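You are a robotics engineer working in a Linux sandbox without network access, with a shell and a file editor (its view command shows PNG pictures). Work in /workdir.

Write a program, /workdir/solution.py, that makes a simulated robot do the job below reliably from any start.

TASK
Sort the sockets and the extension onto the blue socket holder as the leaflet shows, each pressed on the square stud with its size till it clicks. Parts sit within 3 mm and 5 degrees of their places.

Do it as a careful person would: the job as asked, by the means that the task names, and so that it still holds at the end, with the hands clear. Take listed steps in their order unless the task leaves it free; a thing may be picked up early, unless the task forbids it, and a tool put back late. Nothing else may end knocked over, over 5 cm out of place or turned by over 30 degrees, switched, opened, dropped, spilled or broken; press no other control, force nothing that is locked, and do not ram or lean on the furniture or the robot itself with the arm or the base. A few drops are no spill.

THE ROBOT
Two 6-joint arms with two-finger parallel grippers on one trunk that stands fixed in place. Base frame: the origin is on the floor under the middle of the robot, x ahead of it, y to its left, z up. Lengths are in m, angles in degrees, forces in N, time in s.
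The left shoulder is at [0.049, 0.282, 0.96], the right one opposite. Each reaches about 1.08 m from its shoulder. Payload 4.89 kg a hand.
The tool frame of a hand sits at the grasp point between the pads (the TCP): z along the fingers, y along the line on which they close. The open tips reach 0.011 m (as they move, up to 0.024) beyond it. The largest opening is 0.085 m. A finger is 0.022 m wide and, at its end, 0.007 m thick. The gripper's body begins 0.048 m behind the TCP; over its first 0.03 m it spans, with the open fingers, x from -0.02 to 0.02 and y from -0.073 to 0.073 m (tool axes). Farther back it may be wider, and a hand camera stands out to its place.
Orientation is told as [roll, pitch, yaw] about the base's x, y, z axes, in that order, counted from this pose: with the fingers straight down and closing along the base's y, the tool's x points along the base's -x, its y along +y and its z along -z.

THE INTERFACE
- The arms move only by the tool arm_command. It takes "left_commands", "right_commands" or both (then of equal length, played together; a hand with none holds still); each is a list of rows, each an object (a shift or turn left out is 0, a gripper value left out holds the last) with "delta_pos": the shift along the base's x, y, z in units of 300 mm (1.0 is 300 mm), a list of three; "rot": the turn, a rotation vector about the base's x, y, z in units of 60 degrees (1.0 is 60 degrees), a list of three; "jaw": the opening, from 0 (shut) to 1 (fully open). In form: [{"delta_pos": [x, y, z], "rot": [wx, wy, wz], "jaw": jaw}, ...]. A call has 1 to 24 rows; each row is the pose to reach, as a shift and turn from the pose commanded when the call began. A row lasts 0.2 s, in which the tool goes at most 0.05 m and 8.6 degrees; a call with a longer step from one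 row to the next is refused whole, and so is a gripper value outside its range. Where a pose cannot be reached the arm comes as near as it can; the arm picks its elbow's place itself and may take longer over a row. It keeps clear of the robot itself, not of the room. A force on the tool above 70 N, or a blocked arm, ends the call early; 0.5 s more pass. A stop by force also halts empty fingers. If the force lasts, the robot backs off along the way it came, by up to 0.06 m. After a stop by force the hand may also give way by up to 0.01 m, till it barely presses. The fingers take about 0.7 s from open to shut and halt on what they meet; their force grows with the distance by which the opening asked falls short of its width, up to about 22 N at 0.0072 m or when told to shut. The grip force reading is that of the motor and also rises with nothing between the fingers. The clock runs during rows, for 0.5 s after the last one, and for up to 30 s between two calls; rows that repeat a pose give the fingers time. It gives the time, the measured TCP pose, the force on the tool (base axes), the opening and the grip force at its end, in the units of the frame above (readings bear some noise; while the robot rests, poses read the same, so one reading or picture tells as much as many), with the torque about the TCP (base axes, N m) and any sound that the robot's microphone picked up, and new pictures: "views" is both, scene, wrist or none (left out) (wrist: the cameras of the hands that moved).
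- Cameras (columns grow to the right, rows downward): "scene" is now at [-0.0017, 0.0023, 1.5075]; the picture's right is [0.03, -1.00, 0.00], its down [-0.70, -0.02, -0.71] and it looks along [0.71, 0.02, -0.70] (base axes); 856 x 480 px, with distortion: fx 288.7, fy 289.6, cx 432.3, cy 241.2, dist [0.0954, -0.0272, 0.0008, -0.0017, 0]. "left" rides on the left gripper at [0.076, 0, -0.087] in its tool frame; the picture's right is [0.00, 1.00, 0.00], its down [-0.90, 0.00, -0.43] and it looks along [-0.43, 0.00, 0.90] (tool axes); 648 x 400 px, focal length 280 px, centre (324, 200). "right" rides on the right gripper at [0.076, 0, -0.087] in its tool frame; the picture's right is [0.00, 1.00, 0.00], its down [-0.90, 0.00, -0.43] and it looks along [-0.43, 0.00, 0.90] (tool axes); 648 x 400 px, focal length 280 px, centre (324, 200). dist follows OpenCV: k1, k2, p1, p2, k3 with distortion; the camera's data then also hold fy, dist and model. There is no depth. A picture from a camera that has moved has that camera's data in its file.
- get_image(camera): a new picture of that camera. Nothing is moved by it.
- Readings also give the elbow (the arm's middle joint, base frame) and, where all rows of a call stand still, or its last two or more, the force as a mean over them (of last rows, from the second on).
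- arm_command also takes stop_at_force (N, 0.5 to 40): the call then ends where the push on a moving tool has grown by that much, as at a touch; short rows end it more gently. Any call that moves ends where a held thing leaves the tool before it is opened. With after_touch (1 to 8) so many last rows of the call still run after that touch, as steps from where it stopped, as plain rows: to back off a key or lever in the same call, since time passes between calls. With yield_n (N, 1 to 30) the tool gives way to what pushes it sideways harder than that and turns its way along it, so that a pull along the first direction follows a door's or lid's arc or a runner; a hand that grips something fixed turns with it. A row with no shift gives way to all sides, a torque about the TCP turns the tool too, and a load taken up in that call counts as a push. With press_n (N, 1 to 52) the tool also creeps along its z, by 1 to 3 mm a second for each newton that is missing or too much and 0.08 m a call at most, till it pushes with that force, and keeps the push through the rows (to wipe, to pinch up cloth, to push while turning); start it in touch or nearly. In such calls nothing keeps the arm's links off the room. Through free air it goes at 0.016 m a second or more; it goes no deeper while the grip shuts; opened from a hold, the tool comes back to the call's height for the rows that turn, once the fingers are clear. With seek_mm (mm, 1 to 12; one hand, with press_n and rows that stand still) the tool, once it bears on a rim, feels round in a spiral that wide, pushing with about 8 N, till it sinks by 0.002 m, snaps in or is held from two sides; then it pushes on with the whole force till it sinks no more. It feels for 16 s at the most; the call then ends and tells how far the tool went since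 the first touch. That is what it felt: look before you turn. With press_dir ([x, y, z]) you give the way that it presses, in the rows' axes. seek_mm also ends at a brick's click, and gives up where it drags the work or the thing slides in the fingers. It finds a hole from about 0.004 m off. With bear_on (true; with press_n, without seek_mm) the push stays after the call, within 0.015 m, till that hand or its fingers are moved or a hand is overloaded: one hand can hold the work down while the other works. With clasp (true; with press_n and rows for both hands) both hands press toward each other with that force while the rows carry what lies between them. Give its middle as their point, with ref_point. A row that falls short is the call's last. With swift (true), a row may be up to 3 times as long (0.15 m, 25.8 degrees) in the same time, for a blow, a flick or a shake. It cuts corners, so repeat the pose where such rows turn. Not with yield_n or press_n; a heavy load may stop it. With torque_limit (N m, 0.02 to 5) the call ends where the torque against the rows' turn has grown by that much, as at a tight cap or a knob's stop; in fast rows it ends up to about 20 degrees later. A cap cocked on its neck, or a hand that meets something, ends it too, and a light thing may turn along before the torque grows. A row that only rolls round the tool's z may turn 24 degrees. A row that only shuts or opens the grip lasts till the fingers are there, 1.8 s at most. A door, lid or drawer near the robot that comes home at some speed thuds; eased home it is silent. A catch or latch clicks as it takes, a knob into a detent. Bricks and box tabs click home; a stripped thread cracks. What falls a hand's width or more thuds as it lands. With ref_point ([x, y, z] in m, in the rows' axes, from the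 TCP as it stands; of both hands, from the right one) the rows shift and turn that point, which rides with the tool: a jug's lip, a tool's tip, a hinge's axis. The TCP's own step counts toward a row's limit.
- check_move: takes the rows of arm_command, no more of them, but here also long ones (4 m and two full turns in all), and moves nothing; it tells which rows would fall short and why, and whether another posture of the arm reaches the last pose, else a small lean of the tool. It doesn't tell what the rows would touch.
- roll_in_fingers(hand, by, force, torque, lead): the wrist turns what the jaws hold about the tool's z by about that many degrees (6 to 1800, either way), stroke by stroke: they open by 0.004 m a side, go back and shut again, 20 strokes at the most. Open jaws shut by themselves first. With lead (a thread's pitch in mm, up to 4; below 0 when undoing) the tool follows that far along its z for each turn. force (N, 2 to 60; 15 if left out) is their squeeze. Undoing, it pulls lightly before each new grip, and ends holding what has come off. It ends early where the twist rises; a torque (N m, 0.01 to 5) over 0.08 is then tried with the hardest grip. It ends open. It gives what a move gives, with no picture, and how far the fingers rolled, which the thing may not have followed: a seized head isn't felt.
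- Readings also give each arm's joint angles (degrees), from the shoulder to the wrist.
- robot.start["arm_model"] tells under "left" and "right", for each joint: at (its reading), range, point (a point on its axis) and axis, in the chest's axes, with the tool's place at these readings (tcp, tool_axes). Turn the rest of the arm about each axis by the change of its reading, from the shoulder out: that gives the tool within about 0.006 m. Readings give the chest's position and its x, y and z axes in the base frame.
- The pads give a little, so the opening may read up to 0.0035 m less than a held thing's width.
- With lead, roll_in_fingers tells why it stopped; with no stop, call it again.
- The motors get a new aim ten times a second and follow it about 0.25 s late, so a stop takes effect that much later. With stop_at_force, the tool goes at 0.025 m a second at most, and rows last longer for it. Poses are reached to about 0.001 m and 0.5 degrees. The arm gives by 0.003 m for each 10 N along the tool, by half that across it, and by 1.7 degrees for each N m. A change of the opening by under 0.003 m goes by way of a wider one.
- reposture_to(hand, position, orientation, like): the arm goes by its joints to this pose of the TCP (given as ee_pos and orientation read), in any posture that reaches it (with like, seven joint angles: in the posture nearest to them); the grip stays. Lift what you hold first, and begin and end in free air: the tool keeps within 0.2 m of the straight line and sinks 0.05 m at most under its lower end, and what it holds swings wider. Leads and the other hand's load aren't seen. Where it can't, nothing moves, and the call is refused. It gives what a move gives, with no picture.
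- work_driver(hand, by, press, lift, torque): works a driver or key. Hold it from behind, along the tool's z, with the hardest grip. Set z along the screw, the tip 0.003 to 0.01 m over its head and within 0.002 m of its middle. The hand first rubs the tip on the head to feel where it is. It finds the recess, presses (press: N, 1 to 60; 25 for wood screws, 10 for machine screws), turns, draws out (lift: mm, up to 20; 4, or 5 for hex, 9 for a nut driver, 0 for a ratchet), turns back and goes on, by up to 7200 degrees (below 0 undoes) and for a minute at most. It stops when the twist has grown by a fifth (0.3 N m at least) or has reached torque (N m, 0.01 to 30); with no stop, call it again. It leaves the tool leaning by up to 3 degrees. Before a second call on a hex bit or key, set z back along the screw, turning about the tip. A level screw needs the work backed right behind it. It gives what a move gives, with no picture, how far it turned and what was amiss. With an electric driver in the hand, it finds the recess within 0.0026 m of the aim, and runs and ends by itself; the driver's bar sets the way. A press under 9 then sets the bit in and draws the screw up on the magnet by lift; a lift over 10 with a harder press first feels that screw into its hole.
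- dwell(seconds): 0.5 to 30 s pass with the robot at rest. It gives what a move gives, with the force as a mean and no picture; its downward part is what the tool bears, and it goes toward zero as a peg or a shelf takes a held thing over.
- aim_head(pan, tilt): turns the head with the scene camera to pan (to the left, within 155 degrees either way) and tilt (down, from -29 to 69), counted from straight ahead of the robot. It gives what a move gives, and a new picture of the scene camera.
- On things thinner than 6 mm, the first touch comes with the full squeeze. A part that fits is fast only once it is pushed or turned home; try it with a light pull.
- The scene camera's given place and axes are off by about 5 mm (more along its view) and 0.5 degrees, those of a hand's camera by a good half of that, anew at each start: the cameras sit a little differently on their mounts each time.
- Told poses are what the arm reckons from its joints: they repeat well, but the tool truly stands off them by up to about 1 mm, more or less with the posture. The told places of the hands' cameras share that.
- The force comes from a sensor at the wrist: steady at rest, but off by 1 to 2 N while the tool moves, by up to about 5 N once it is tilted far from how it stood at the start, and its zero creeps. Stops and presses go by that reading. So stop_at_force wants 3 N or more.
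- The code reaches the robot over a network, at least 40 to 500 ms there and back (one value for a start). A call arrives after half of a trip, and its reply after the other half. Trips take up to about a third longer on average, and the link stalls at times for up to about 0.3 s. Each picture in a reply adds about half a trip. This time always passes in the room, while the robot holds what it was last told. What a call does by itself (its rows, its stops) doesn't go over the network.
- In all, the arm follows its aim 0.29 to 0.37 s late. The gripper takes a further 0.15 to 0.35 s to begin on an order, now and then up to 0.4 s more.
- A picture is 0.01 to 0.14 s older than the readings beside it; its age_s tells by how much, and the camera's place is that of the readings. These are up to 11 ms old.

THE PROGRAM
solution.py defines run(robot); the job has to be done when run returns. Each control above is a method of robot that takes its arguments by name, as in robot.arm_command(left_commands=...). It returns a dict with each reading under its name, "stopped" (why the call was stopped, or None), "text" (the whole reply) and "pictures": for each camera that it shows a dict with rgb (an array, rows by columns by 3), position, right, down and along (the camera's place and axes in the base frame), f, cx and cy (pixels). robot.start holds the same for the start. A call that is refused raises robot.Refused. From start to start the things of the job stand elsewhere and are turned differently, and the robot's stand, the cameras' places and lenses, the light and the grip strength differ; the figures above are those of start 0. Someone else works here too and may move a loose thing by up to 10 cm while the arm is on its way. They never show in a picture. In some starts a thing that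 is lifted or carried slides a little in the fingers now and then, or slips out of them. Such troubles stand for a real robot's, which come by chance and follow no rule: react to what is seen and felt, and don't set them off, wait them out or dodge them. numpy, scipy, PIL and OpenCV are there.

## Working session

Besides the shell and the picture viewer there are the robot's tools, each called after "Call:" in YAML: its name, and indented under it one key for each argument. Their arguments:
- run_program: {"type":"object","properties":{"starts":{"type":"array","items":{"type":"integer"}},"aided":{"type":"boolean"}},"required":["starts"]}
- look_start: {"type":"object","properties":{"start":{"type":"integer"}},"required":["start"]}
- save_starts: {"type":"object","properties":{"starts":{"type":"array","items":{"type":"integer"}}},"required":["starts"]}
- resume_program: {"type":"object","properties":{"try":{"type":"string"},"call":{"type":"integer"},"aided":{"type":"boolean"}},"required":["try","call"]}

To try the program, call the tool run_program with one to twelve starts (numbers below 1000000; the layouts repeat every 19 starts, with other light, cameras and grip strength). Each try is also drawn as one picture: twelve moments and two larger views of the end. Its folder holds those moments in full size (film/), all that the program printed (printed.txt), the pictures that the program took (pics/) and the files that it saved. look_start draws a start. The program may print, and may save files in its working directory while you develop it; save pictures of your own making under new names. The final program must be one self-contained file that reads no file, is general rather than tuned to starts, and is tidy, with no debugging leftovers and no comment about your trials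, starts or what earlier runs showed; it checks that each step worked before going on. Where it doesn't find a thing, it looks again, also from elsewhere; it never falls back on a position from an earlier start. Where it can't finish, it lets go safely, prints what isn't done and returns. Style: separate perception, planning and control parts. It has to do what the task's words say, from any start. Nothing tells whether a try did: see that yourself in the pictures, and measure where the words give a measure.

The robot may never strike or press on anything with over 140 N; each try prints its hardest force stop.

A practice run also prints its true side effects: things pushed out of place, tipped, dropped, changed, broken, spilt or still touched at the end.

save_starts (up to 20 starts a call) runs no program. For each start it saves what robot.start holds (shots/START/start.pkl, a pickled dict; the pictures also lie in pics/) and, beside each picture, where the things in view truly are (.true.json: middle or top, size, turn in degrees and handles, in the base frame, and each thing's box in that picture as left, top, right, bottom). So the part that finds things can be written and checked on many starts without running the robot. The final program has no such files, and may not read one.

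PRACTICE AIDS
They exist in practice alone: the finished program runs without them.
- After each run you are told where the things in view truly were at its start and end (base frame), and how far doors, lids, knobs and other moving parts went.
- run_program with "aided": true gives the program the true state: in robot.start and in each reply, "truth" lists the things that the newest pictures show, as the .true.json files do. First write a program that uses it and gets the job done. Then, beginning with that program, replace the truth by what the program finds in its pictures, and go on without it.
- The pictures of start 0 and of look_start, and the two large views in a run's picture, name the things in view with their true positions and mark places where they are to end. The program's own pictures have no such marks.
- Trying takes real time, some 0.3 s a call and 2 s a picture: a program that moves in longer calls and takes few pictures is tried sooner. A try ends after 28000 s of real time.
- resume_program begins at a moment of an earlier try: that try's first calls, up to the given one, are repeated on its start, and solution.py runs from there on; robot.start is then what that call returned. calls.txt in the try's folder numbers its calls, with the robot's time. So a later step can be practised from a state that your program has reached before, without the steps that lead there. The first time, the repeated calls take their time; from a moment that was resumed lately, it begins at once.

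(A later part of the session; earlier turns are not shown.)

```bash
cd /workdir && cat src/50_arm.py dev.py mk.sh
```

```text
# ======================================================================================
# Control
# ======================================================================================

class Trouble(Exception):
    """A step didn't work out."""


class Dropped(Trouble):
    """A part left the fingers over this place."""

    def __init__(self, kind, place):
        super().__init__("it slipped out of the fingers")
        self.kind, self.place = kind, place


class Blocked(Trouble):
    """The hand met something that isn't on the map."""


class FellShort(Trouble):
    """The arm didn't get where it was sent."""


class Hopeless(Trouble):
    """Nothing can be done for a part as things stand."""


@dataclass
class Load:
    """What a hand carries: how far it reaches below the TCP, and the pose and opening at which it was taken."""
    kind: Kind
    hang: float
    origin: Pose
    opening: float


class Arm:
    """One arm: keeps the commanded pose and turns paths into rows."""
    ROW_STEP, LOADED_STEP, ROW_TURN, MOST_ROWS = 0.040, 0.025, 8.0, 24
    EMPTY = 0.008            # fingers that have closed farther than this hold nothing

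    def __init__(self, robot, side):
        self.robot, self.side = robot, side
        self.reply = robot.start
        self.opening = FULL_OPENING
        self.load = None
        self.clicked = False
        self.mount = np.zeros(6)
        self.holder = None       # where this arm last saw the holder
        self.pose = Pose(np.zeros(3))
        self.pose = self.measured_pose()

    def reading(self, name):
        return np.array(self.reply[f"{self.side}_{name}"], float)

    @property
    def width(self):
        return float(self.reading("gripper_width"))

    @property
    def axes(self):
        turn = Rotation.from_euler("xyz", self.reading("orientation"), degrees=True)
        return turn.as_matrix() @ FINGERS_DOWN

    def measured_pose(self):
        axes = self.axes
        yaw = self.pose.yaw + wrap(heading(axes[:, 1]) - 90 - self.pose.yaw)
        return Pose(self.reading("ee_pos"), yaw, np.degrees(np.arctan2(axes[:, 2] @ spokes(yaw), -axes[2, 2])))

    def point(self, in_tool):
        """Where a point that rides with the tool is now."""
        return self.reading("ee_pos") + self.axes @ in_tool

    def look(self):
        picture = self.robot.get_image(camera=self.side)["pictures"][self.side]
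        return View(picture, self.mount, self.width)

    def send(self, poses, **options):
        """Play these poses as one call; tell whether it ran to its end."""
        rows = [{"delta_pos": ((p.at - self.pose.at) / 0.3).tolist(),
                 "rot": (Rotation.from_matrix(p.axes @ self.pose.axes.T).as_rotvec(degrees=True) / 60).tolist(),
                 "jaw": float(min(self.opening / FULL_OPENING, 1))} for p in poses]
        try:
            self.reply = self.robot.arm_command(**{f"{self.side}_commands": rows}, **options)
        except self.robot.Refused as refusal:
            raise Trouble(f"a move was refused: {refusal}") from refusal
        stopped = str(self.reply["stopped"] or "")
        self.clicked |= any(sound in str(self.reply.get("heard")) for sound in ("snap", "click"))
        self.pose = self.measured_pose() if "left the tool" in stopped else poses[-1]
        if self.load and self.width < self.EMPTY:
            kind, self.load = self.load.kind, None
            raise Dropped(kind, self.reading("ee_pos"))
        if "left the tool" in stopped:
            raise Trouble(f"the {self.side} arm was {stopped}")
        return not stopped

    def rows_along(self, path, step):
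        """Poses for the rows along a path, eased at both ends of each leg."""
        poses, last = [], self.pose
        for goal in path:
            turn = np.hypot(goal.yaw - last.yaw, goal.tilt - last.tilt)
            span = max(np.linalg.norm(goal.at - last.at) / step, turn / self.ROW_TURN)
            if span > 1e-3:
                speeds = np.array([0.5] + [1.0] * int(np.ceil(span - 1)) + [0.5])
                poses += [last.toward(goal, share) for share in np.cumsum(speeds) / speeds.sum()]
            last = goal
        return poses + [last]

    def move(self, *path, step=None):
        """Follow a path through free air."""
        poses = self.rows_along(path, step or (self.LOADED_STEP if self.load else self.ROW_STEP))
        while poses:
            count = min(len(poses), self.MOST_ROWS)
            while abs(poses[count - 1].yaw - self.pose.yaw) + abs(poses[count - 1].tilt - self.pose.tilt) > 160:
                count -= 1
            if not self.send(poses[:count]):
                self.pose = self.measured_pose()
                raise Blocked(f"the {self.side} arm was {self.reply['stopped']}")
            poses = poses[count:]
        real = self.measured_pose()
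        miss = np.linalg.norm(real.at - self.pose.at)
        if miss > 0.002 or np.hypot(real.yaw - self.pose.yaw, real.tilt - self.pose.tilt) > 1.2:
            self.pose = real
        if miss > 0.02:
            raise FellShort(f"the {self.side} arm fell short")

    def unfold(self, place):
        """Go by the joints to this place, with the fingers down and in a posture like the first one."""
        with suppress(self.robot.Refused):
            self.reply = self.robot.reposture_to(hand=self.side, position=place.tolist(), orientation=[0.0, 0.0, 0.0],
                                                 like=list(self.robot.start[f"{self.side}_joint angles"]))
            self.pose = Pose(place)
            self.pose = self.measured_pose()

    def set_opening(self, opening):
        self.opening = opening
        self.send([self.pose] * 2)

    def grasp(self, kind, width, hang):
        """Close the fingers on a part of this width."""
        opening = self.opening
        self.set_opening(0.0)
        if abs(self.width - width) > 0.0035:
            self.set_opening(opening)
            raise Trouble("the fingers didn't close on it")
        self.load = Load(kind, hang, self.pose, opening)

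    def release(self, opening):
        self.load = None
        self.set_opening(opening)

    def lower(self, z, force, step=0.005):
        """Go straight down to this height or till the push has grown by force; tell whether it touched."""
        while self.pose.at[2] > z + 1e-4:
            count = int(min(np.ceil((self.pose.at[2] - z) / step), self.MOST_ROWS))
            goal = self.pose.at_height(max(z, self.pose.at[2] - count * step))
            if not self.send([self.pose.toward(goal, (i + 1) / count) for i in range(count)], stop_at_force=force):
                self.pose = goal.at_height(self.reading("ee_pos")[2])
                return True
        return False

    def touch_down(self, z):
        """Lower the load till it bears on something, which is expected at this height; tell whether it does."""
        return self.lower(z + 0.008, force=6) or self.lower(z - 0.012, force=4, step=0.001)

    def seek(self):
        """Feel round for the hole while bearing down lightly."""
        self.send([self.pose] * 3, press_n=10, seek_mm=3.5, press_dir=[0.0, 0.0, -1.0])
        self.pose = self.measured_pose()

    def drag(self, shift):
        """Move sideways while bearing down lightly."""
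        goal = self.pose.shifted(shift * (1, 1, 0))
        self.send([self.pose.toward(goal, share) for share in np.linspace(0, 1, 8)], press_n=10, press_dir=[0.0, 0.0, -1.0])
        self.pose = self.measured_pose()

    def settle(self, goal, in_tool):
        """Put a point that rides with the tool exactly where it is in the pose goal.

        The joints have some play, so the tool comes in the same way each time and is corrected by its readings.
        """
        target, aim = goal.at + goal.axes @ in_tool, goal
        for _ in range(2):
            lead = replace(aim.shifted((0.0, 0.0015, 0.006)), yaw=aim.yaw - 1)
            self.move(lead, aim, step=0.01)
            miss = target - self.point(in_tool)
            if np.hypot(*miss[:2]) < 0.0003:
                break
            aim = self.pose.shifted(miss)


class Hands:
    """Both arms: one works over the bench while the other waits at the side."""

    def __init__(self, robot, bench):
        self.bench = bench
        self.arms = {side: Arm(robot, side) for side in SIDES}
        self.working = None

    @staticmethod
    def parking(arm):
        return Pose(np.array([0.42, 0.52 if arm.side == "left" else -0.52, 1.05]))

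    @staticmethod
    def travel_height(arm):
        return CLEAR_HEIGHT + arm.load.hang if arm.load else TRAVEL_HEIGHT

    def nearer(self, place):
        return self.arms["left" if place[1] > 0 else "right"]

    def clear_the_view(self):
        for arm in self.arms.values():
            arm.move(arm.pose.at_height(max(arm.pose.at[2], self.parking(arm).at[2])), self.parking(arm))

    def go(self, arm, goal):
        """Take a hand to a pose over the bench."""
        if self.working not in (None, arm):
            self.park()
        self.working = arm
        arm.move(*route(self.bench, arm.side, arm.pose, goal, max(arm.opening, arm.width), self.travel_height(arm)))

    def go_over(self, arm, goal):
        self.go(arm, goal.at_height(self.bench.height + self.travel_height(arm)))

    def lift(self, arm):
        z = max(arm.pose.at[2], self.bench.height + self.travel_height(arm))
        arm.move(arm.pose.at_height(z), step=arm.LOADED_STEP)

    def park(self):
        if self.working:
            try:
                self.go(self.working, self.parking(self.working))
            except FellShort:
                self.working.unfold(self.parking(self.working).at)
        self.working = None


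# ---- development logging (not part of the final program) ----
import pickle as _pickle, time as _time, traceback as _tb
np.set_printoptions(precision=1, suppress=True, linewidth=200)
_FAULT=0.35
_CAP=3300
_REPEAT={'socket 22':2}
_LOG=[]; _CALLS=[]; _S={'n':0,'pics':0,'doom':None,'faults':0}; _EV=[]
def _p(*a):
    line=' '.join(str(x) for x in a).replace('np.float64','').replace('np.int64','').replace('array','')
    _LOG.append(f"[{_S['n']}] "+line)
_print=print
def print(*a):
    _p('!!',*a)
    if 'slipped' not in str(a): _print(f"[{_S['n']}]",*a)
class _Robot:
    def __init__(s,r): s._r=r; s.start=r.start; s.Refused=r.Refused; s.truth={}
    def __getattr__(s,name):
        f=getattr(s._r,name)
        def g(**k):
            d=_S['doom']
            if d and name=='arm_command' and len(k)==1 and d[0].load and d[0].side+'_commands' in k:
                key=d[0].side+'_commands'; rows=k[key]
                if d[1]<len(rows):
                    k={key:[dict(r,jaw=min(1,(d[0].width+.015)/.085)) if i>=d[1] else r for i,r in enumerate(rows)]}
                    f(**k); _S['n']+=1; _S['doom']=None; _S['faults']+=1; _p('FAULT')
                    k={key:[{'jaw':0.0}]}
                else: d[1]-=len(rows)
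            if _time.time()-_S['t0']>_CAP and not _S.get('capped'): _S['capped']=1; raise RuntimeError('cap')
            out=f(**k); _S['n']+=1
            if out.get('truth') is not None: _note_truth(out['truth'])
            _CALLS.append((name,k,{a:b for a,b in out.items() if a not in ('pictures','text')}))
            if out.get('heard') and out['heard']!='snap': _p('HEARD',out['heard'])
            if out.get('stopped') and 'as much as was asked' not in out['stopped']: _p('STOP',out['stopped'])
            return out
        return g
def _wrap(obj,name,after):
    f=obj[name] if isinstance(obj,dict) else getattr(obj,name)
    def g(*a,**k):
        r=f(*a,**k); after(r,*a,**k); return r
    if isinstance(obj,dict): obj[name]=g
    else: setattr(obj,name,staticmethod(g) if isinstance(obj.__dict__[name],staticmethod) else g)
_G=globals()
def _fr(r): return r and (r.foot*1e3,'tip',round(r.tipped),'hd',round(heading(r.axes[:,2])))
def _doom(r,arm,*a):
    n=arm.load.kind.name; left=_S.setdefault('left',{}); left.setdefault(n,_REPEAT.get(n,int(_S['rng'].random()<_FAULT)) if _FAULT else 0)
    _S['doom']=[arm,int(_S['rng'].integers(1,40))] if left[n]>0 and not _S.get('rescuing') else None
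    if _S['doom']: left[n]-=1
    _S['rescuing']=False
    _p('   grasp w',arm.width)
_wrap(Arm,'grasp',_doom)
_wrap(_G,'fit_holder',lambda r,v,g,*a,**k:_p('   holder',r[1].foot*1e3,round(r[1].yaw,2),round(r[0],2),*((r[2][:3]*1e3,np.degrees(r[2][3:])) if k.get('calibrate') else ())))
_wrap(_G,'find_holder',lambda r,*a,**k:_p('   find_holder',r and (r.foot*1e3,r.yaw),getattr(find_holder,'info',0)))
_wrap(_G,'measure_standing',lambda r,v,k,g,*a:_p('   standing',r and ((r.foot-g.foot)*1e3,round(wrap(r.yaw-g.yaw,360/k.corners),1)),round(measure_standing.info,2)))
_wrap(_G,'identify',lambda r,v,b,k,pl:_p('  IDENTIFY',k.name,'at',pl*1e3,'->',round(r[0],2),_fr(r[1])))
_wrap(_G,'likely_places',lambda r,v,*a:_p('   likely',len(v),[p[:2]*1e3 for p in r[:3]]))
_wrap(_G,'plan_press',lambda r,b,k:(_p('  PRESSTOP',r and (r.side,r.yaw,r.grip.tilt),_fr(b.loose.get(k))),_EV.append('top')))
_wrap(_G,'plan_rescue',lambda r,b,k:(_p('  RESCUE',r and (r.side,round(r.cost,1),'w',r.width,r.play,'take',r.take.at*1e3,round(r.take.yaw),r.take.tilt,'leave',r.leave.at*1e3,r.leave.yaw,round(r.leave.tilt),r.upright)),_EV.append('none' if not r else 'up' if r.upright else 'lay')))
_wrap(Scout,'watch_grip',lambda r,arm,v,g:_p('   grip',r.foot*1e3,round(r.tilt,1),round(r.twist,1),'q',round(measure_held.info,2),'w',arm.width,'CHANGED' if np.linalg.norm(r.foot-g.foot)>.0025 else ''))
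_wrap(Job,'hover',lambda r,s,k,a:_p(k.name,'plan',*((r.side,'tilt',r.grip.tilt,'yaw',r.yaw,'foot',r.grip.foot*1e3,'cost',round(r.cost,1),'spot',r.spot) if r else ('NONE',)),'at',s.bench.loose[k].foot*1e3))
_wrap(Job,'try_on',lambda r,s,arm,g,yaw,seek:_p('  TRY',round(arm.pose.yaw,1),'seek' if seek else '','depth',round(r*1e3,1),'off',(arm.point(g.foot)-s.bench.seat(g.kind).foot)[:2]*1e3))
_wrap(Job,'press_home',lambda r,s,arm,g:_p('  PRESS','snap' if arm.clicked else 'SILENT',r,(arm.point(g.foot)-s.bench.seat(g.kind).foot)*1e3))
_wrap(Scout,'note_standing',lambda r,s,v:_p('  note_standing missing',[x.name for x in LEAFLET_ORDER if x not in s.bench.loose and x not in s.bench.seated]))
_wrap(Arm,'touch_down',lambda r,s,z:_p('   touch_down',r,round((s.pose.at[2]-z)*1e3,1)))
_wrap(_G,'plan_rescue',lambda r,b,k:_S.update(rescuing=bool(r)))
_DUMP=[]; _TRUTH={}
def _note_truth(T):
    T=T if isinstance(T,list) else T['things']
    _S['truth']=[{k:t.get(k) for k in ('centre','size','yaw','tilt')} for t in T if 'banded' in t['name']]
    _S.setdefault('truths',[]).append(_S['truth'])
def _pack(v):
    d={k:x for k,x in v.__dict__.items() if k not in ('rgb','light')}; d['png']=cv2.imencode('.png',v.rgb.astype(np.uint8))[1]; return d
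_PACKED={}
def _dump(tag):
    def after(r,views,b,k,place):
        if len(_PACKED)>160: return
        for v in views:
            if not hasattr(v,'_id'): v._id=len(_PACKED); _PACKED[v._id]=_pack(v)
        f=lambda x:(x.foot,x.yaw,x.lean)
        _DUMP.append(dict(tag=tag,call=_S['n'],views=[v._id for v in views],kind=k.name,place=place,holder=f(b.holder),leaflets=[f(l) for l in b.leaflets],
            clutter=b.clutter,wood=b.known_wood,loose={a.name:f(x) for a,x in b.loose.items()},seated=[a.name for a in b.seated],truths=_S.get('truths',[])[-len(views):]))
    return after
_wrap(_G,'identify',_dump('identify')); _wrap(_G,'likely_places',_dump('sweep'))
_run=run
def run(robot):
    t0=_S['t0']=_time.time(); _S['rng']=np.random.default_rng(int(robot.start['left_ee_pos'][0]*1e4))
    try: _run(_Robot(robot))
    except Exception: _p(_tb.format_exc()); _print(_tb.format_exc()[-600:])
    _pickle.dump(_CALLS,open('calls.pkl','wb'))
    _pickle.dump((_DUMP,_PACKED),open('dump.pkl','wb'))
    open('dev.txt','w').write('\n'.join(_LOG)+'\n')
    _print('snaps',sum('PRESS snap' in l for l in _LOG),'tries',sum('TRY' in l for l in _LOG),'seeks',sum('seek depth' in l for l in _LOG),'slides',sum('CHANGED' in l for l in _LOG),'faults',_S['faults'],*_EV,'real',round(_time.time()-t0))
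#!/bin/sh
cd /workdir && cat src/[0-9]*.py > lib.py && cat lib.py dev.py > solution.py && python -c "import solution"
```

```bash
cd /workdir && cat src/60_job.py
```

```text
# ======================================================================================
# The job
# ======================================================================================

class Scout:
    """Takes the cameras about and keeps the map up to date."""
    SURVEY = ((0.05, 0.11), (-0.10, 0.11), (-0.26, 0.11), (-0.26, 0.33), (-0.10, 0.33), (0.05, 0.33))
    WIDE_SURVEY = ((0.15, 0.22), (-0.02, 0.02), (-0.18, 0.02), (-0.36, 0.12), (-0.36, 0.40), (-0.18, 0.46), (0.02, 0.46))

    def __init__(self, robot, hands, bench):
        self.robot, self.hands, self.bench = robot, hands, bench
        self.finds = []          # where the part at hand has been found so far

    def look_from(self, arm, place, height, yaw=0.0, tilt=15.0):
        arm.opening = FULL_OPENING
        pose = Pose(np.array([place[0], place[1], self.bench.height + height]), yaw, tilt)
        with suppress(FellShort):
            self.hands.go(arm, within_reach(self.bench, arm.side, pose))
        return arm.look()

    def survey(self, arm, stops=SURVEY, turn=0.0):
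        """Views of this hand's half of the bench."""
        sign = 1 if arm.side == "left" else -1
        return [self.look_from(arm, self.bench.holder.foot + (dx, sign * dy, 0), 0.19, sign * turn) for dx, dy in stops]

    # ---- the holder -------------------------------------------------------------------

    def find_bench(self):
        """Find the holder and the leaflets with the head's camera; gives its view."""
        self.hands.park()
        for pan, tilt in ((0, 45), (15, 52), (-15, 52), (0, 35)):
            view = View(self.robot.aim_head(pan=pan, tilt=tilt)["pictures"]["scene"])
            holder = find_holder([view], BENCH_HEIGHTS)
            if holder:
                self.bench.holder, self.bench.leaflets = holder, find_leaflets(view, holder.foot[2])
                if self.bench.leaflets:
                    break
        if self.bench.holder is None:
            raise Trouble("the holder isn't to be seen")
        return view

    def calibrate(self, arm):
        """Find how a hand's camera sits, from views of the holder at several turns of the hand."""
        bench = self.bench
        for back in (0.06, 0.12, 0.0, 0.06):
            views = [self.look_from(arm, bench.holder.foot - (back, 0, 0), 0.24, tilt=8)]
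            guess = find_holder(views, BENCH_HEIGHTS, bench.holder.foot)
            if guess is None:
                self.find_bench()
                continue
            bench.holder = guess
            views += [self.look_from(arm, guess.foot, 0.15, yaw, tilt) for yaw, tilt in ((-55, 0), (0, -8), (55, 0))]
            guess = find_holder(views, guess.foot[2] + np.array([-0.015, 0.015]), guess.foot) or guess
            share, holder, mount = fit_holder(views, guess, reaches=(10, 8, 5, 3, 2, 2), calibrate=True)
            if share >= 0.75:
                bench.holder, arm.holder, arm.mount = holder, holder, mount
                return
        raise Trouble(f"the {arm.side} hand's camera doesn't make the holder out")

    def track_holder(self, arm, view, held=()):
        """Bring the holder's place up to date from a hand's view; tell whether that worked."""
        bench = self.bench

        def fit(guess, reaches):
            return fit_holder([view], guess, [*held, *replace(bench, holder=guess).outlines()], reaches)[:2]

        fits = [fit(arm.holder, (2.5, 2, 2))]
        if fits[0][0] < 0.85:
            fits += [fit(bench.holder, reaches) for reaches in ((4, 3, 2), (8, 5, 3, 2))]
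        if max(share for share, _ in fits) < 0.6:
            guess = find_holder([view], [bench.height] * 2, bench.holder.foot, held)
            fits += [fit(guess, (10, 8, 5, 3, 2))] if guess else []
        share, holder = max(fits, key=lambda fitted: fitted[0])
        if share >= 0.6:
            bench.holder = arm.holder = holder
        return share >= 0.6

    def refind_holder(self):
        arm = self.hands.nearer(self.bench.holder.foot)
        for back, yaw in ((0.03, 0), (0.10, 0), (0.0, 50), (0.0, -50)):
            if self.track_holder(arm, self.look_from(arm, self.bench.holder.foot - (back, 0, 0), 0.24, yaw, 0)):
                return
        raise Trouble("the holder isn't to be seen from above")

    # ---- the parts --------------------------------------------------------------------

    def note_standing(self, views):
        """Map anew the parts that stand on the bench; gives the views' colours."""
        bench, looks = self.bench, [Tints(view, self.bench.height) for view in views]
        for kind, part in list(bench.loose.items()):
            if not part.tipped:
                bench.forget(kind, part.foot)
        kinds = [kind for kind in LEAFLET_ORDER if kind not in bench.parts()]
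        bench.loose.update({kind: Frame(foot) for kind, foot in find_standing(looks, bench, kinds, WORK_AREA).items()})
        return looks

    def map_bench(self):
        bench, head_view, views = self.bench, self.find_bench(), []
        for arm in self.hands.arms.values():
            self.calibrate(arm)
            bench.leaflets = find_leaflets(head_view, bench.height) or bench.leaflets
            views += self.survey(arm)
        looks = self.note_standing(views)
        bench.leaflets = [fit_leaflet(looks, leaflet) for leaflet in bench.leaflets]
        bench.clutter = find_clutter(looks, bench)
        bench.known_wood = [*bench.holder.points(rectangle_edges((0, 0), HOLDER_SIZE, 0, 0.02)[0]),
                            *(part.foot for part in bench.loose.values())]

    def refresh(self):
        self.refind_holder()
        self.note_standing([view for arm in self.hands.arms.values() for view in self.survey(arm)])

    def examine(self, kind, place):
        """Look at a place from close by; gives how well the part matches something there, and its frame."""
        arm = self.hands.nearer(place)
        views = [self.look_from(arm, place, LOOK_HEIGHT, yaw, tilt) for yaw, tilt in ((-65, 0), (0, 8), (65, 0))]
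        if self.bench.off_holder(place) < 0.02:
            self.track_holder(arm, views[1])
        return identify(views, self.bench, kind, place)

    def places_to_look(self, kind):
        """Where a part was last, then likely places round there, then likely ones all over the bench."""
        near, views = self.bench.last_seen.get(kind), []
        if near is not None:
            yield near
            views += [self.look_from(self.hands.nearer(near), near + shift, 0.19, yaw)
                      for shift, yaw in (((-0.06, 0, 0), 0), ((0, 0.07, 0), -35), ((0, -0.07, 0), 35), ((-0.16, 0, 0), 0))]
            yield from likely_places(views, self.bench, kind, area_round(near, 0.18))[:2]
        for stops, turn in ((self.SURVEY, 0.0), (self.WIDE_SURVEY, 25.0)):
            views += [view for arm in self.hands.arms.values() for view in self.survey(arm, stops, turn)]
            yield from likely_places(views, self.bench, kind, WORK_AREA)[:3]

    def search(self, kind):
        """Put a part on the map, however it stands or lies. A find that led nowhere before counts for less."""
        for place in self.places_to_look(kind):
            score, part = self.examine(kind, place)
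            if score > 0.7 * GOOD_MATCH and apart(part.middle(kind), place) > 0.035:
                score, part = self.examine(kind, part.middle(kind))
            if score * 0.8 ** sum(apart(part.middle(kind), find) < 0.004 for find in self.finds) > GOOD_MATCH:
                self.bench.loose[kind] = part
                self.finds.append(part.middle(kind))
                return
        raise Hopeless("it isn't to be seen on the bench")

    def sits(self, kind):
        """Whether a part is seen on its stud, from where the hand is or else from three sides."""
        arm = self.hands.working
        for yaw in (None, 0, 50, -50):
            view = arm.look() if yaw is None else self.look_from(arm, self.bench.seat(kind).foot, 0.16, yaw, 0)
            self.track_holder(arm, view)
            seat = self.bench.seat(kind)
            part = measure_standing(view, kind, seat)
            if part and np.linalg.norm(part.foot - seat.foot) < min(0.003, 0.065 * kind.height):
                return True
        return False

    @staticmethod
    def watch_grip(arm, view, grip):
        """The grip as this view shows it now."""
        tool = arm.measured_pose()
        closing = spokes(tool.yaw + 90)
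        expected = Frame(arm.point(grip.foot), tool.yaw - grip.twist, (grip.tilt - tool.tilt) * closing)
        part = measure_held(view, grip.kind, expected, closing)
        if part is None:
            raise Trouble("it isn't seen to be straight in the fingers")
        grip = replace(grip, foot=(part.foot - tool.at) @ arm.axes, tilt=tool.tilt + part.lean @ closing,
                       twist=grip.twist + wrap(expected.yaw - part.yaw, 360 / grip.kind.corners))
        arm.load.hang = grip.hang
        return grip


class Job:
    STEPS = 14               # for one part, at the most
    ENTERED = 0.0033         # a foot this far below a stud's top has slipped over it

    def __init__(self, robot):
        self.bench = Bench()
        self.hands = Hands(robot, self.bench)
        self.scout = Scout(robot, self.hands, self.bench)

    # ---- taking up and setting down ---------------------------------------------------

    def hover(self, kind, away):
        """Go over a standing part and measure it; gives the plan for it, None if there is none."""
        bench = self.bench
        plan = plan_part(bench, kind, away=away)
        for turn in (0, 40) if plan else ():
            arm, guess = self.hands.arms[plan.side], bench.loose[kind]
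            arm.opening = plan.grip.width + 0.03
            pose = plan.grip.pose(guess.foot, np.clip(plan.yaw, -60, 60) - np.copysign(turn, plan.yaw))
            self.hands.go(arm, within_reach(bench, arm.side, pose.at_height(bench.height + LOOK_HEIGHT)))
            view = arm.look()
            part = measure_standing(view, kind, guess)
            if part and band_shows([Tints(view, bench.height)], kind, part):
                bench.loose[kind] = part
                return plan_part(bench, kind, [arm.side], away)
        if plan:
            bench.forget(kind, bench.loose[kind].foot)
            raise Trouble("it isn't where it was")

    def reach_down(self, arm, goal):
        """Bring the open fingers down round a part."""
        if arm.lower(goal.at[2], force=6):
            if arm.pose.at[2] > goal.at[2] + 0.004:
                self.bench.failed_poses.append(goal)
                raise Blocked("the hand met something on its way down")
            arm.move(arm.pose.shifted(0.002 * UP))

    def pick(self, arm, plan):
        """Close the fingers on a standing part; gives the grip as it came out."""
        kind, part = plan.grip.kind, self.bench.loose[plan.grip.kind]
        goal = plan.grip.pose(part.foot, plan.yaw)
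        arm.opening = plan.grip.width + PICK_PLAY
        above = goal.at_height(self.bench.height + LOOK_HEIGHT)
        self.bench.forget(kind, part.foot)
        arm.move(above)
        arm.settle(above, plan.grip.foot)
        self.reach_down(arm, goal)
        part = measure_standing(arm.look(), kind, part, 0.004)
        if part is None:
            self.bench.failed_poses.append(goal)
            raise Trouble("it isn't between the fingers")
        arm.grasp(kind, plan.grip.width, plan.grip.hang)
        tool = arm.measured_pose()
        foot = (part.foot - tool.at) @ arm.axes * (1, 0, 1)
        grip = replace(plan.grip, foot=foot, tilt=tool.tilt, twist=tool.yaw - part.yaw)
        return self.scout.watch_grip(arm, arm.look(), grip)

    def set_down(self, arm, goal, opening):
        """Lower the load in this pose till it bears, and let go of it."""
        self.hands.go_over(arm, goal)
        if not arm.touch_down(goal.at[2]) or arm.pose.at[2] > goal.at[2] + 0.016:
            self.bench.failed_poses.append(goal)
            raise Blocked("it didn't come to rest on the bench")
        arm.release(opening)
        self.hands.lift(arm)

    def stand_on(self, arm, grip, spot, yaw):
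        """Stand a held part on a spot of the bench."""
        self.hands.go_over(arm, grip.pose(spot, yaw))
        grip = self.scout.watch_grip(arm, arm.look(), grip)
        self.set_down(arm, grip.pose(spot, yaw), grip.width + PICK_PLAY)
        self.bench.loose[grip.kind] = Frame(spot, yaw - grip.twist)

    def rescue(self, kind):
        """Stand a fallen part up, or lay it where that can be done; tell whether there is a way."""
        bench, plan = self.bench, plan_rescue(self.bench, kind)
        if plan is None:
            return False
        arm, part = self.hands.arms[plan.side], bench.loose[kind]
        arm.opening = plan.width + plan.play
        self.hands.go_over(arm, plan.take)
        bench.forget(kind, part.middle(kind))
        arm.move(plan.take.at_height(bench.height + LOOK_HEIGHT))
        self.reach_down(arm, plan.take)
        bench.failed_poses.append(plan.take)
        arm.grasp(kind, plan.width, max(plan.take.at[2], plan.leave.at[2]) - bench.height)
        self.set_down(arm, plan.leave, plan.width + plan.play)
        bench.forget(kind, plan.outcome.middle(kind))
        return True

    # ---- onto the stud ----------------------------------------------------------------

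    def over_stud(self, grip, yaw, gap):
        return grip.pose(self.bench.seat(grip.kind).foot + (STUD_TOP - SEAT + gap) * UP, yaw)

    def depth(self, arm, grip):
        """How far the held part's foot is below the studs' tops."""
        return self.bench.height + STUD_TOP - arm.point(grip.foot)[2]

    def aim(self, arm, grip, hole):
        """The tool's yaw at which a hole with this turn suits the stud; None if the hand has no room."""
        yaw, cost = seating_yaw(seating_costs(self.bench, grip)[arm.side], grip.twist + self.bench.holder.yaw + hole)
        return yaw if cost < 100 else None

    def look_down(self, arm, grip):
        """Measure the held part and the holder; gives the grip and whether the holder was seen."""
        view = arm.look()
        grip = self.scout.watch_grip(arm, view, grip)
        held = arm.point(grip.foot) + ring(grip.kind.radius + 0.002, (0, grip.kind.height))
        return grip, self.scout.track_holder(arm, view, [held])

    def bring(self, arm, grip, hole):
        """Carry a part over its stud, wherever the holder is by now; gives the grip and the tool's yaw."""
        for back, rise in ((0, 0), (0, 0), (0, 0.05), (0.08, 0.05), (0.16, 0.05), (0, 0), (0, 0.05)):
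            yaw, before = self.aim(arm, grip, hole), self.bench.seat(grip.kind).foot
            if yaw is None:
                return grip, None
            self.hands.go(arm, grip.pose(before + (-back, 0, CLEAR_HEIGHT - SEAT + rise), yaw))
            grip, seen = self.look_down(arm, grip)
            if seen and not back and apart(self.bench.seat(grip.kind).foot, before) < 0.008:
                return grip, self.aim(arm, grip, hole)
        raise Blocked("the holder isn't to be seen from above")

    def approach(self, arm, grip, hole):
        """Bring a part to just over its stud; gives the grip and the tool's yaw, None where it can't be done."""
        bench = self.bench
        for chances in (2, 1, 0):
            grip, yaw = self.bring(arm, grip, hole)
            if yaw is None:
                break
            start, before = self.over_stud(grip, yaw, 0.009), bench.seat(grip.kind).foot
            arm.move(start.at_height(arm.pose.at[2]))
            if not arm.lower(start.at[2], force=6):
                grip, seen = self.look_down(arm, grip)
                if (seen or not chances) and apart(bench.seat(grip.kind).foot, before) < 0.004:
                    return grip, yaw + wrap(grip.twist + bench.holder.yaw + hole - yaw, 90)
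            self.hands.lift(arm)
        return grip, None

    def try_on(self, arm, grip, yaw, seek):
        """Lower a part on its stud at this yaw of the tool; gives how deep its foot went."""
        arm.settle(self.over_stud(grip, yaw, 0.003), grip.foot)
        arm.clicked = False
        arm.lower(arm.pose.at[2] - 0.009, force=5, step=0.001)
        if seek and self.depth(arm, grip) < self.ENTERED:
            arm.seek()
        return self.depth(arm, grip)

    def press_home(self, arm, grip):
        """Push a part that has slipped over its stud down till it clicks; tell whether it is home."""
        for force in (22, 32, 40):
            if not arm.clicked:
                arm.lower(arm.pose.at[2] + self.depth(arm, grip) - (STUD_TOP - SEAT) - 0.012, force, step=0.0015)
        return arm.clicked or self.depth(arm, self.scout.watch_grip(arm, arm.look(), grip)) > STUD_TOP - SEAT - 0.001

    def seat(self, arm, grip):
        """Put a held part on its stud; gives the grip and whether the part is home."""
        bench = self.bench
        depths = {hole: -abs(wrap(grip.twist + bench.holder.yaw + hole, 90)) for hole in grip.kind.holes}
        for seek in (False, False, True):
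            for hole in sorted(depths, key=depths.get, reverse=True):
                grip, yaw = self.approach(arm, grip, hole)
                if yaw is not None:
                    depths[hole] = self.try_on(arm, grip, yaw, seek)
                    if depths[hole] > self.ENTERED and self.press_home(arm, grip):
                        return grip, True
                    self.hands.lift(arm)
        return grip, False

    def press_top(self, kind):
        """Right a part that leans on its stud and press it home, by its top; tell whether there is a way."""
        bench, plan = self.bench, plan_press(self.bench, kind)
        if plan is None:
            return False
        arm, part = self.hands.arms[plan.side], bench.loose[kind]
        aside = (part.axes[:, 2] - UP) * kind.height
        start = self.over_stud(plan.grip, plan.yaw, 0.012).shifted(aside)
        arm.opening = plan.grip.width
        self.hands.go_over(arm, start)
        bench.forget(kind, part.foot)
        arm.move(start)
        if not arm.lower(start.at[2] - 0.028, force=6, step=0.002):
            raise Trouble("the fingers didn't meet its top")
        arm.drag(-aside)
        arm.lower(start.at[2] - 0.036, force=25, step=0.0015)
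        bench.seated.append(kind)
        self.hands.lift(arm)
        self.verify(kind)
        return True

    # ---- one part ---------------------------------------------------------------------

    def carry(self, kind, away=None):
        """Take a standing part to its stud or to a better spot; tell whether there is a way."""
        bench, plan = self.bench, self.hover(kind, away)
        if plan is None:
            return False
        arm, home = self.hands.arms[plan.side], bench.loose[kind].foot
        grip = self.pick(arm, plan)
        if plan.spot is not None:
            self.stand_on(arm, grip, plan.spot, plan.spot_yaw)
            return True
        grip, pressed = self.seat(arm, grip)
        if not pressed:
            self.stand_on(arm, grip, home, plan.yaw)
            raise Trouble("it didn't go on its stud")
        arm.release(grip.width + RELEASE_PLAY)
        bench.seated.append(kind)
        self.hands.lift(arm)
        self.verify(kind)
        return True

    def verify(self, kind):
        if not self.scout.sits(kind):
            print(f"{kind.name}: it isn't seen on its stud")
            self.bench.seated.remove(kind)
            self.bench.forget(kind, self.bench.seat(kind).foot)

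    def make_room(self, kind):
        """Move the nearest of the standing parts round this one aside."""
        place = self.bench.loose[kind].middle(kind)
        gaps = {other: apart(part.foot, place) for other, part in self.bench.loose.items() if other != kind and not part.tipped}
        if not any(self.carry(other, place) for other in sorted(gaps, key=gaps.get) if gaps[other] < 0.12):
            raise Hopeless("no hand gets at it")

    def advance(self, kind):
        """Bring a part one step nearer to its stud."""
        if kind not in self.bench.loose:
            self.scout.search(kind)
        step = self.press_top if self.bench.on_stud(kind) else self.rescue if self.bench.loose[kind].tipped else self.carry
        if not step(kind):
            self.make_room(kind)

    def free_hand(self):
        """After a mishap, put back what the working hand still holds and take it up clear of the bench."""
        arm = self.hands.working
        for _ in range(4 if arm else 0):
            with suppress(Trouble):
                if arm.load:
                    load = arm.load
                    self.hands.go_over(arm, load.origin)
                    arm.touch_down(load.origin.at[2])
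                    arm.release(load.opening)
                self.hands.lift(arm)
                return

    def sort_in(self, kind):
        self.scout.finds.clear()
        for _ in range(self.STEPS):
            try:
                if kind in self.bench.seated:
                    return
                self.advance(kind)
            except Trouble as trouble:
                print(f"{kind.name}: {trouble}")
                if isinstance(trouble, Dropped):
                    self.bench.forget(trouble.kind, trouble.place)
                self.free_hand()
                if isinstance(trouble, Hopeless):
                    return
                with suppress(Trouble):
                    if isinstance(trouble, FellShort):
                        self.hands.park()
                    if isinstance(trouble, Blocked):
                        self.scout.refresh()

    def run(self):
        try:
            self.hands.clear_the_view()
            self.scout.map_bench()
            for kind in LEAFLET_ORDER:
                self.sort_in(kind)
            for kind in LEAFLET_ORDER:
                if kind in self.bench.seated:
                    self.verify(kind)
                self.sort_in(kind)
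        except Trouble as trouble:
            print(trouble)
        finally:
            self.free_hand()
            with suppress(Trouble):
                self.hands.park()
        undone = [kind.name for kind in LEAFLET_ORDER if kind not in self.bench.seated]
        print(f"Not on the holder: {', '.join(undone)}." if undone else "All parts are on their studs.")


def run(robot):
    Job(robot).run()
```

```bash
cd /workdir && ls ev | tr '\n' ' ' && cat de.py t24.py t25.py t26.py t32.py ed.py
```

```text
44_0100_identify.pkl 44_0108_sweep.pkl 44_0115_identify.pkl 44_0130_identify.pkl 44_0146_identify.pkl 44_0174_identify.pkl 44_0182_sweep.pkl 44_0188_identify.pkl 44_0533_identify.pkl 44_0548_identify.pkl 44_0564_identify.pkl 44_0612_identify.pkl 44_0620_sweep.pkl 44_0626_identify.pkl 44_0641_identify.pkl 44_0660_identify.pkl 45_0365_identify.pkl 45_0421_identify.pkl 45_0429_sweep.pkl 45_0435_identify.pkl 45_0451_identify.pkl 45_0509_identify.pkl 45_0517_sweep.pkl 45_0523_identify.pkl 45_0542_identify.pkl 45_0550_sweep.pkl 45_0556_identify.pkl 46_0134_identify.pkl 46_0142_sweep.pkl 46_0148_identify.pkl 46_0162_identify.pkl 46_0188_sweep.pkl 46_0512_identify.pkl 46_1524_identify.pkl 46_1532_sweep.pkl 46_1538_identify.pkl 46_1553_identify.pkl 46_1569_identify.pkl 46_1666_identify.pkl 46_1681_identify.pkl 46_1697_identify.pkl 46_1755_identify.pkl 46_1773_identify.pkl 46_1984_identify.pkl 46_2037_identify.pkl 46_2524_identify.pkl 47_0197_identify.pkl 47_0205_sweep.pkl 47_0211_identify.pkl 47_0227_identify.pkl 47_0244_identify.pkl 47_0353_identify.pkl 47_0361_sweep.pkl 47_0367_identify.pkl 47_0374_identify.pkl 47_0406_sweep.pkl 47_0412_identify.pkl 47_0471_identify.pkl 47_0516_identify.pkl 47_0696_identify.pkl 47_1473_identify.pkl 47_1481_sweep.pkl 47_1488_identify.pkl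 47_1495_identify.pkl 47_1527_sweep.pkl 47_1540_identify.pkl 47_1547_identify.pkl 47_1739_identify.pkl 47_1754_identify.pkl 47_1761_identify.pkl 47_1799_identify.pkl 47_2033_identify.pkl 47_2040_identify.pkl 47_2240_identify.pkl 47_2256_identify.pkl 48_0122_identify.pkl 48_0130_sweep.pkl 48_0136_identify.pkl 48_0150_identify.pkl 48_0176_sweep.pkl 48_0226_sweep.pkl 48_0273_identify.pkl 48_0289_identify.pkl 48_0330_identify.pkl 48_0338_sweep.pkl 48_0364_sweep.pkl 48_0371_identify.pkl 48_0387_identify.pkl 48_0402_identify.pkl 48_0417_identify.pkl 48_0429_identify.pkl 48_0437_sweep.pkl 48_0443_identify.pkl 48_0458_identify.pkl 48_0474_identify.pkl 48_0489_identify.pkl 48_0502_identify.pkl 48_0510_sweep.pkl 48_0517_identify.pkl 48_0534_identify.pkl 48_0574_identify.pkl 48_0582_sweep.pkl 48_0588_identify.pkl 48_0624_identify.pkl 48_0644_identify.pkl 48_0652_sweep.pkl 48_0672_identify.pkl 48_0689_identify.pkl 48_0760_identify.pkl 48_0778_identify.pkl 48_0862_identify.pkl 48_0870_sweep.pkl 48_0876_identify.pkl 48_0883_identify.pkl 48_0916_sweep.pkl 48_0929_identify.pkl 48_0992_identify.pkl 48_1048_identify.pkl 48_1056_sweep.pkl 48_1062_identify.pkl 48_1081_identify.pkl 48_1089_sweep.pkl 48_1095_identify.pkl 48_1157_identify.pkl 48_1183_identify.pkl 48_1197_identify.pkl 48_1452_identify.pkl 48_1459_identify.pkl 49_0060_identify.pkl 49_0077_identify.pkl 49_0151_identify.pkl 49_0181_identify.pkl 49_0189_sweep.pkl 49_0195_identify.pkl 49_0210_identify.pkl 49_0227_identify.pkl 49_0418_identify.pkl 49_0425_identify.pkl 49_0433_sweep.pkl 49_0446_identify.pkl 49_0583_sweep.pkl 49_0597_identify.pkl 49_0604_identify.pkl 49_0634_sweep.pkl 49_0674_identify.pkl 49_0682_sweep.pkl 49_0688_identify.pkl 49_0695_identify.pkl 49_0727_sweep.pkl 49_0733_identify.pkl 49_0748_identify.pkl 49_0763_identify.pkl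 49_0840_identify.pkl 49_0876_identify.pkl 49_0903_identify.pkl 49_0910_identify.pkl 50_0071_identify.pkl 50_0196_identify.pkl 50_0204_sweep.pkl 50_0217_identify.pkl 50_0242_sweep.pkl 50_0256_identify.pkl 50_0263_identify.pkl 50_0292_sweep.pkl 50_0306_identify.pkl 50_0313_identify.pkl 50_0428_identify.pkl 50_0436_sweep.pkl 50_0442_identify.pkl 50_0459_identify.pkl 50_0540_identify.pkl 50_0548_sweep.pkl 50_0555_identify.pkl 50_0613_identify.pkl 50_0629_identify.pkl 50_0644_identify.pkl 50_0691_identify.pkl 50_0706_identify.pkl 50_0723_identify.pkl 50_0749_sweep.pkl 50_0755_identify.pkl 50_0836_identify.pkl 51_0111_identify.pkl 51_0119_sweep.pkl 51_0125_identify.pkl 51_0140_identify.pkl 51_0227_identify.pkl 51_0235_sweep.pkl 51_0241_identify.pkl 51_0248_identify.pkl 51_0273_sweep.pkl 51_0280_identify.pkl 51_0296_identify.pkl 51_0528_identify.pkl 51_0535_identify.pkl 51_0551_identify.pkl 51_0594_sweep.pkl 51_0601_identify.pkl 51_0618_identify.pkl 52_0085_identify.pkl 52_0092_identify.pkl 52_0101_sweep.pkl 52_0123_identify.pkl 52_0140_identify.pkl 52_0240_identify.pkl 52_0247_identify.pkl 52_0255_sweep.pkl 52_0261_identify.pkl 52_0280_identify.pkl 52_0287_identify.pkl 52_0302_identify.pkl 52_0317_identify.pkl 52_0383_identify.pkl 52_0399_identify.pkl 52_0417_identify.pkl 52_0472_identify.pkl 52_0489_identify.pkl 52_0589_identify.pkl 52_0597_sweep.pkl 52_0603_identify.pkl 52_0610_identify.pkl 52_0636_sweep.pkl 52_0643_identify.pkl 52_0650_identify.pkl 52_0657_identify.pkl 52_0686_sweep.pkl 52_0700_identify.pkl 52_0720_identify.pkl 52_0727_identify.pkl 52_0742_identify.pkl 52_0874_identify.pkl 53_0212_identify.pkl 53_0239_sweep.pkl 53_0277_sweep.pkl 53_0284_identify.pkl 53_0291_identify.pkl 53_0298_identify.pkl 53_0328_sweep.pkl 53_0335_identify.pkl 53_0342_identify.pkl 53_0402_identify.pkl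 53_0410_sweep.pkl 53_0416_identify.pkl 53_0423_identify.pkl 53_0448_sweep.pkl 53_0454_identify.pkl 53_0461_identify.pkl 53_0498_sweep.pkl 53_0504_identify.pkl 53_0543_identify.pkl 53_0550_identify.pkl 53_0565_identify.pkl 53_0657_identify.pkl 54_0064_identify.pkl 54_0220_identify.pkl 54_0227_identify.pkl 54_0242_identify.pkl 54_0280_identify.pkl 54_0396_identify.pkl 54_0403_identify.pkl 54_0489_identify.pkl 54_0525_identify.pkl 54_0575_identify.pkl 55_0064_identify.pkl 55_0072_sweep.pkl 55_0078_identify.pkl 55_0085_identify.pkl 55_0111_sweep.pkl 55_0118_identify.pkl 55_0134_identify.pkl 55_0181_identify.pkl 55_0189_sweep.pkl 55_0195_identify.pkl 55_0202_identify.pkl 55_0219_identify.pkl 55_0403_identify.pkl 55_0410_identify.pkl 55_0474_identify.pkl 55_0482_sweep.pkl 55_0488_identify.pkl 55_0534_identify.pkl 55_0549_identify.pkl 55_0729_identify.pkl 55_0762_sweep.pkl 55_0782_identify.pkl 55_0811_sweep.pkl 55_0831_identify.pkl # loader for dump.pkl: events with views, bench and the true centre of the part looked for
from lib import *
import pickle,glob,os
K={k.name:k for k in LEAFLET_ORDER}
def unpack(d):
    v=View.__new__(View); v.__dict__.update({k:x for k,x in d.items() if k!='png'})
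    v.rgb=cv2.imdecode(d['png'],1).astype(np.float32); v.light=(v.rgb/255)**2.2; return v
def bench_of(e):
    b=Bench(Frame(*e['holder']),[Frame(*l) for l in e['leaflets']],e['clutter'],{K[n]:Frame(*f) for n,f in e['loose'].items()},[K[n] for n in e['seated']])
    b.known_wood=e.get('wood',[]); return b
def truth_of(e):
    k,b=K[e['kind']],bench_of(e); out=[]
    for T in e['truths']:
        for t in T:
            c=np.array(t['centre'])
            if abs(t['size'][0]-2*k.radius)<0.0008 and abs(t['size'][2]-k.height)<0.0008 and all(np.linalg.norm(c-p.points(o.height/2*UP))>0.008 for o,p in b.parts(k).items()) and all(np.linalg.norm(c-x[0])>0.003 for x in out): out.append((c,t.get('tilt') or 0))
    return out
def shrink(run):
    D,P=pickle.load(open(f'runs/{run}/dump.pkl','rb')); keep=[]; wood=None
    for e in D:
        b=bench_of(e)
        if wood is None: wood=[*b.holder.points(rectangle_edges((0,0),HOLDER_SIZE,0,0.02)[0]),*(p.foot for p in b.loose.values())]
        e.setdefault('wood',wood); e['true']=truth_of(e); e['run']=run
        same=[o for o in keep if o['tag']==e['tag'] and o['kind']==e['kind'] and len(o['views'])==len(e['views']) and (e['tag']=='sweep' or apart(o['place'],e['place'])<0.02) and str(o['true'])==str(e['true'])]
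        if not same: keep.append(e)
    os.makedirs('ev',exist_ok=True)
    for e in keep: pickle.dump((e,[P[i] for i in e['views']]),open(f"ev/{run[-2:]}_{e['call']:04d}_{e['tag']}.pkl",'wb'))
    return len(D),len(keep)
def load(name):
    e,P=pickle.load(open(name if '/' in name else glob.glob(f'ev/{name}*')[0],'rb')); return e,[unpack(p) for p in P],bench_of(e),K[e['kind']]
if __name__=='__main__':
    import sys
    for run in sys.argv[1:]: print(run,shrink(run))
# identify on all events: compares with truth
from de import *
import sys,time
from multiprocessing import Pool
cv2.setNumThreads(1)
def one(f):
    e,V,b,k=load(f); t0=time.time()
    T=[t for t in e['true'] if apart(t[0],e['place'])<0.065]
    R=[identify(V,b,k,e["place"])]
    err=[min([np.linalg.norm(p.points(k.height/2*UP)-c)+0.0003*abs(p.tipped-tl) for c,tl in e['true']]+[1]) for s,p in R]
    good=max([s for (s,p),x in zip(R,err) if x<0.008],default=0); bad=max([s for (s,p),x in zip(R,err) if x>=0.008],default=0)
    return f[3:10],k.name.replace('socket ','').replace('deep ','d').replace('extension','ext'),T and (T[0][1],'H' if b.off_holder(T[0][0])<0.005 else ''),good,bad,time.time()-t0
if __name__=='__main__':
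    R=Pool(2).map(one,sorted(glob.glob('ev/*identify.pkl')))
    pickle.dump(R,open('t24.pkl','wb'))
    P=[r for r in R if r[2]]; N=[r for r in R if not r[2]]
    print('present',len(P),'good scores',np.percentile([r[3] for r in P],[5,10,25,50,75]).round(2),'time',np.mean([r[5] for r in R]).round(1))
    print(' weak:',' | '.join('%s %s/%d%s %d,%d'%(r[0],r[1],*r[2],100*r[3],100*r[4]) for r in P if r[3]<float(sys.argv[1]) or r[4]>r[3]))
    print('absent',len(N),'ghosts',np.percentile([r[4] for r in N if r[3]<r[4]],[50,75,90,95,100]).round(2))
    print(' worst:',' | '.join('%s %s %d'%(r[0],r[1],100*r[4]) for r in sorted([r for r in N if r[3]<r[4]],key=lambda r:-r[4])[:12]))
# crops round the true place (or the place looked at) for events; -m overlays the best match
from de import *
import sys
def crop(v,c,R=45,Z=2.2,part=None,k=None):
    u=v.project(c); im=np.clip(v.rgb*1.3,0,255).astype(np.uint8)
    M=np.array([[Z,0,-(u[0]-R)*Z],[0,Z,-(u[1]-R)*Z]]); o=cv2.warpAffine(im,M,(int(2*R*Z),)*2,flags=cv2.INTER_CUBIC)
    if part is not None:
        for z,r,col in ((0,k.radius,(255,0,0)),(k.height,k.top_radius,(0,255,0))):
            for p in (v.project(part.points(ring(r,(z,),np.arange(0,360,20))))-u+R)*Z: cv2.circle(o,tuple(int(x) for x in p),1,col,-1)
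    return o
def sheet(rows,cols=2):
    rows+=[np.zeros_like(rows[0])]*(-len(rows)%cols)
    cv2.imwrite('pics/m.png',np.vstack([np.hstack(rows[i:i+cols]) for i in range(0,len(rows),cols)])[...,::-1])
if __name__=='__main__':
    rows=[]
    for n in sys.argv[1:]:
        e,V,b,k=load(n); c=e['true'][0][0] if e['true'] else e['place']
        r=np.hstack([crop(v,c) for v in V[:3]]); cv2.putText(r,n+' '+k.name,(2,12),0,.45,(255,255,0)); rows.append(r)
    sheet(rows)
from t25 import *
np.set_printoptions(precision=0,suppress=True,linewidth=200)
rows=[]
for n in sys.argv[1:]:
    e,V,b,k=load(n); s,p=identify(V,b,k,e['place']); c=p.points(k.height/2*UP)
    print(n,k.name,'place',e['place']*1e3,'->%.2f'%s,c*1e3,round(p.tipped),'true',[(t*1e3,tl) for t,tl in e['true']])
    r=np.hstack([crop(v,c,part=p,k=k) for v in V[:3]]); cv2.putText(r,n+' '+k.name,(2,12),0,.45,(255,255,0)); rows.append(r)
sheet(rows)
# how well does a wrong kind of like shape match?
from de import *
from multiprocessing import Pool
cv2.setNumThreads(1)
def one(c):
    n,k,b,s,*_=c; e,V,_,_=load(n); part=b.loose.pop(k)
    o=min([o for o in LEAFLET_ORDER if o!=k],key=lambda o:abs(o.radius-k.radius)+abs(o.height-k.height)+abs(o.top_radius-k.top_radius)/2)
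    b.loose.pop(o,None); b.seated=[x for x in b.seated if x!=o]
    s1,p=identify(V,b,k,e['place']); s2,p2=identify(V,b,o,e['place'])
    return n,k.name,o.name,s1,s2*(apart(p2.middle(o),part.middle(k))<0.012),round(part.tipped)
if __name__=='__main__':
    R=Pool(2).map(one,pickle.load(open('cases.pkl','rb')))
    print('own min',np.sort([r[3] for r in R])[:4].round(2)); print(' | '.join('%s %s as %s %.2f %.2f/%d'%r for r in R if r[4]>.33).replace('socket ',''))
def edit(p,*pairs):
    s=open(p).read()
    for a,b in pairs:
        assert s.count(a)==1,(p,a[:60],s.count(a))
        s=s.replace(a,b)
    open(p,'w').write(s)
def between(p,a,b):
    s=open(p).read(); i=s.index(a); return s[i:s.index(b,i)] if b else s[i:]
```

```bash
cd /workdir && python t26.py 50_0196 53_0212 55_0729 55_0782 55_0831 50_0217
```

```text
50_0196 socket 10 place [658. 198. 882.] ->0.20 [665. 199. 773.] 2 true []
53_0212 socket 10 place [796.  45. 882.] ->0.34 [796.  46. 784.] 0 true []
55_0729 deep socket 17 place [789.  17. 799.] ->0.44 [766. -29. 796.] 6 true []
55_0782 deep socket 17 place [785. 128. 796.] ->0.23 [788. 158. 776.] 92 true []
55_0831 deep socket 17 place [ 768. -114.  767.] ->0.16 [ 770. -112.  786.] 63 true []
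50_0217 socket 10 place [530. 357. 752.] ->0.24 [527. 362. 758.] 20 true []
```

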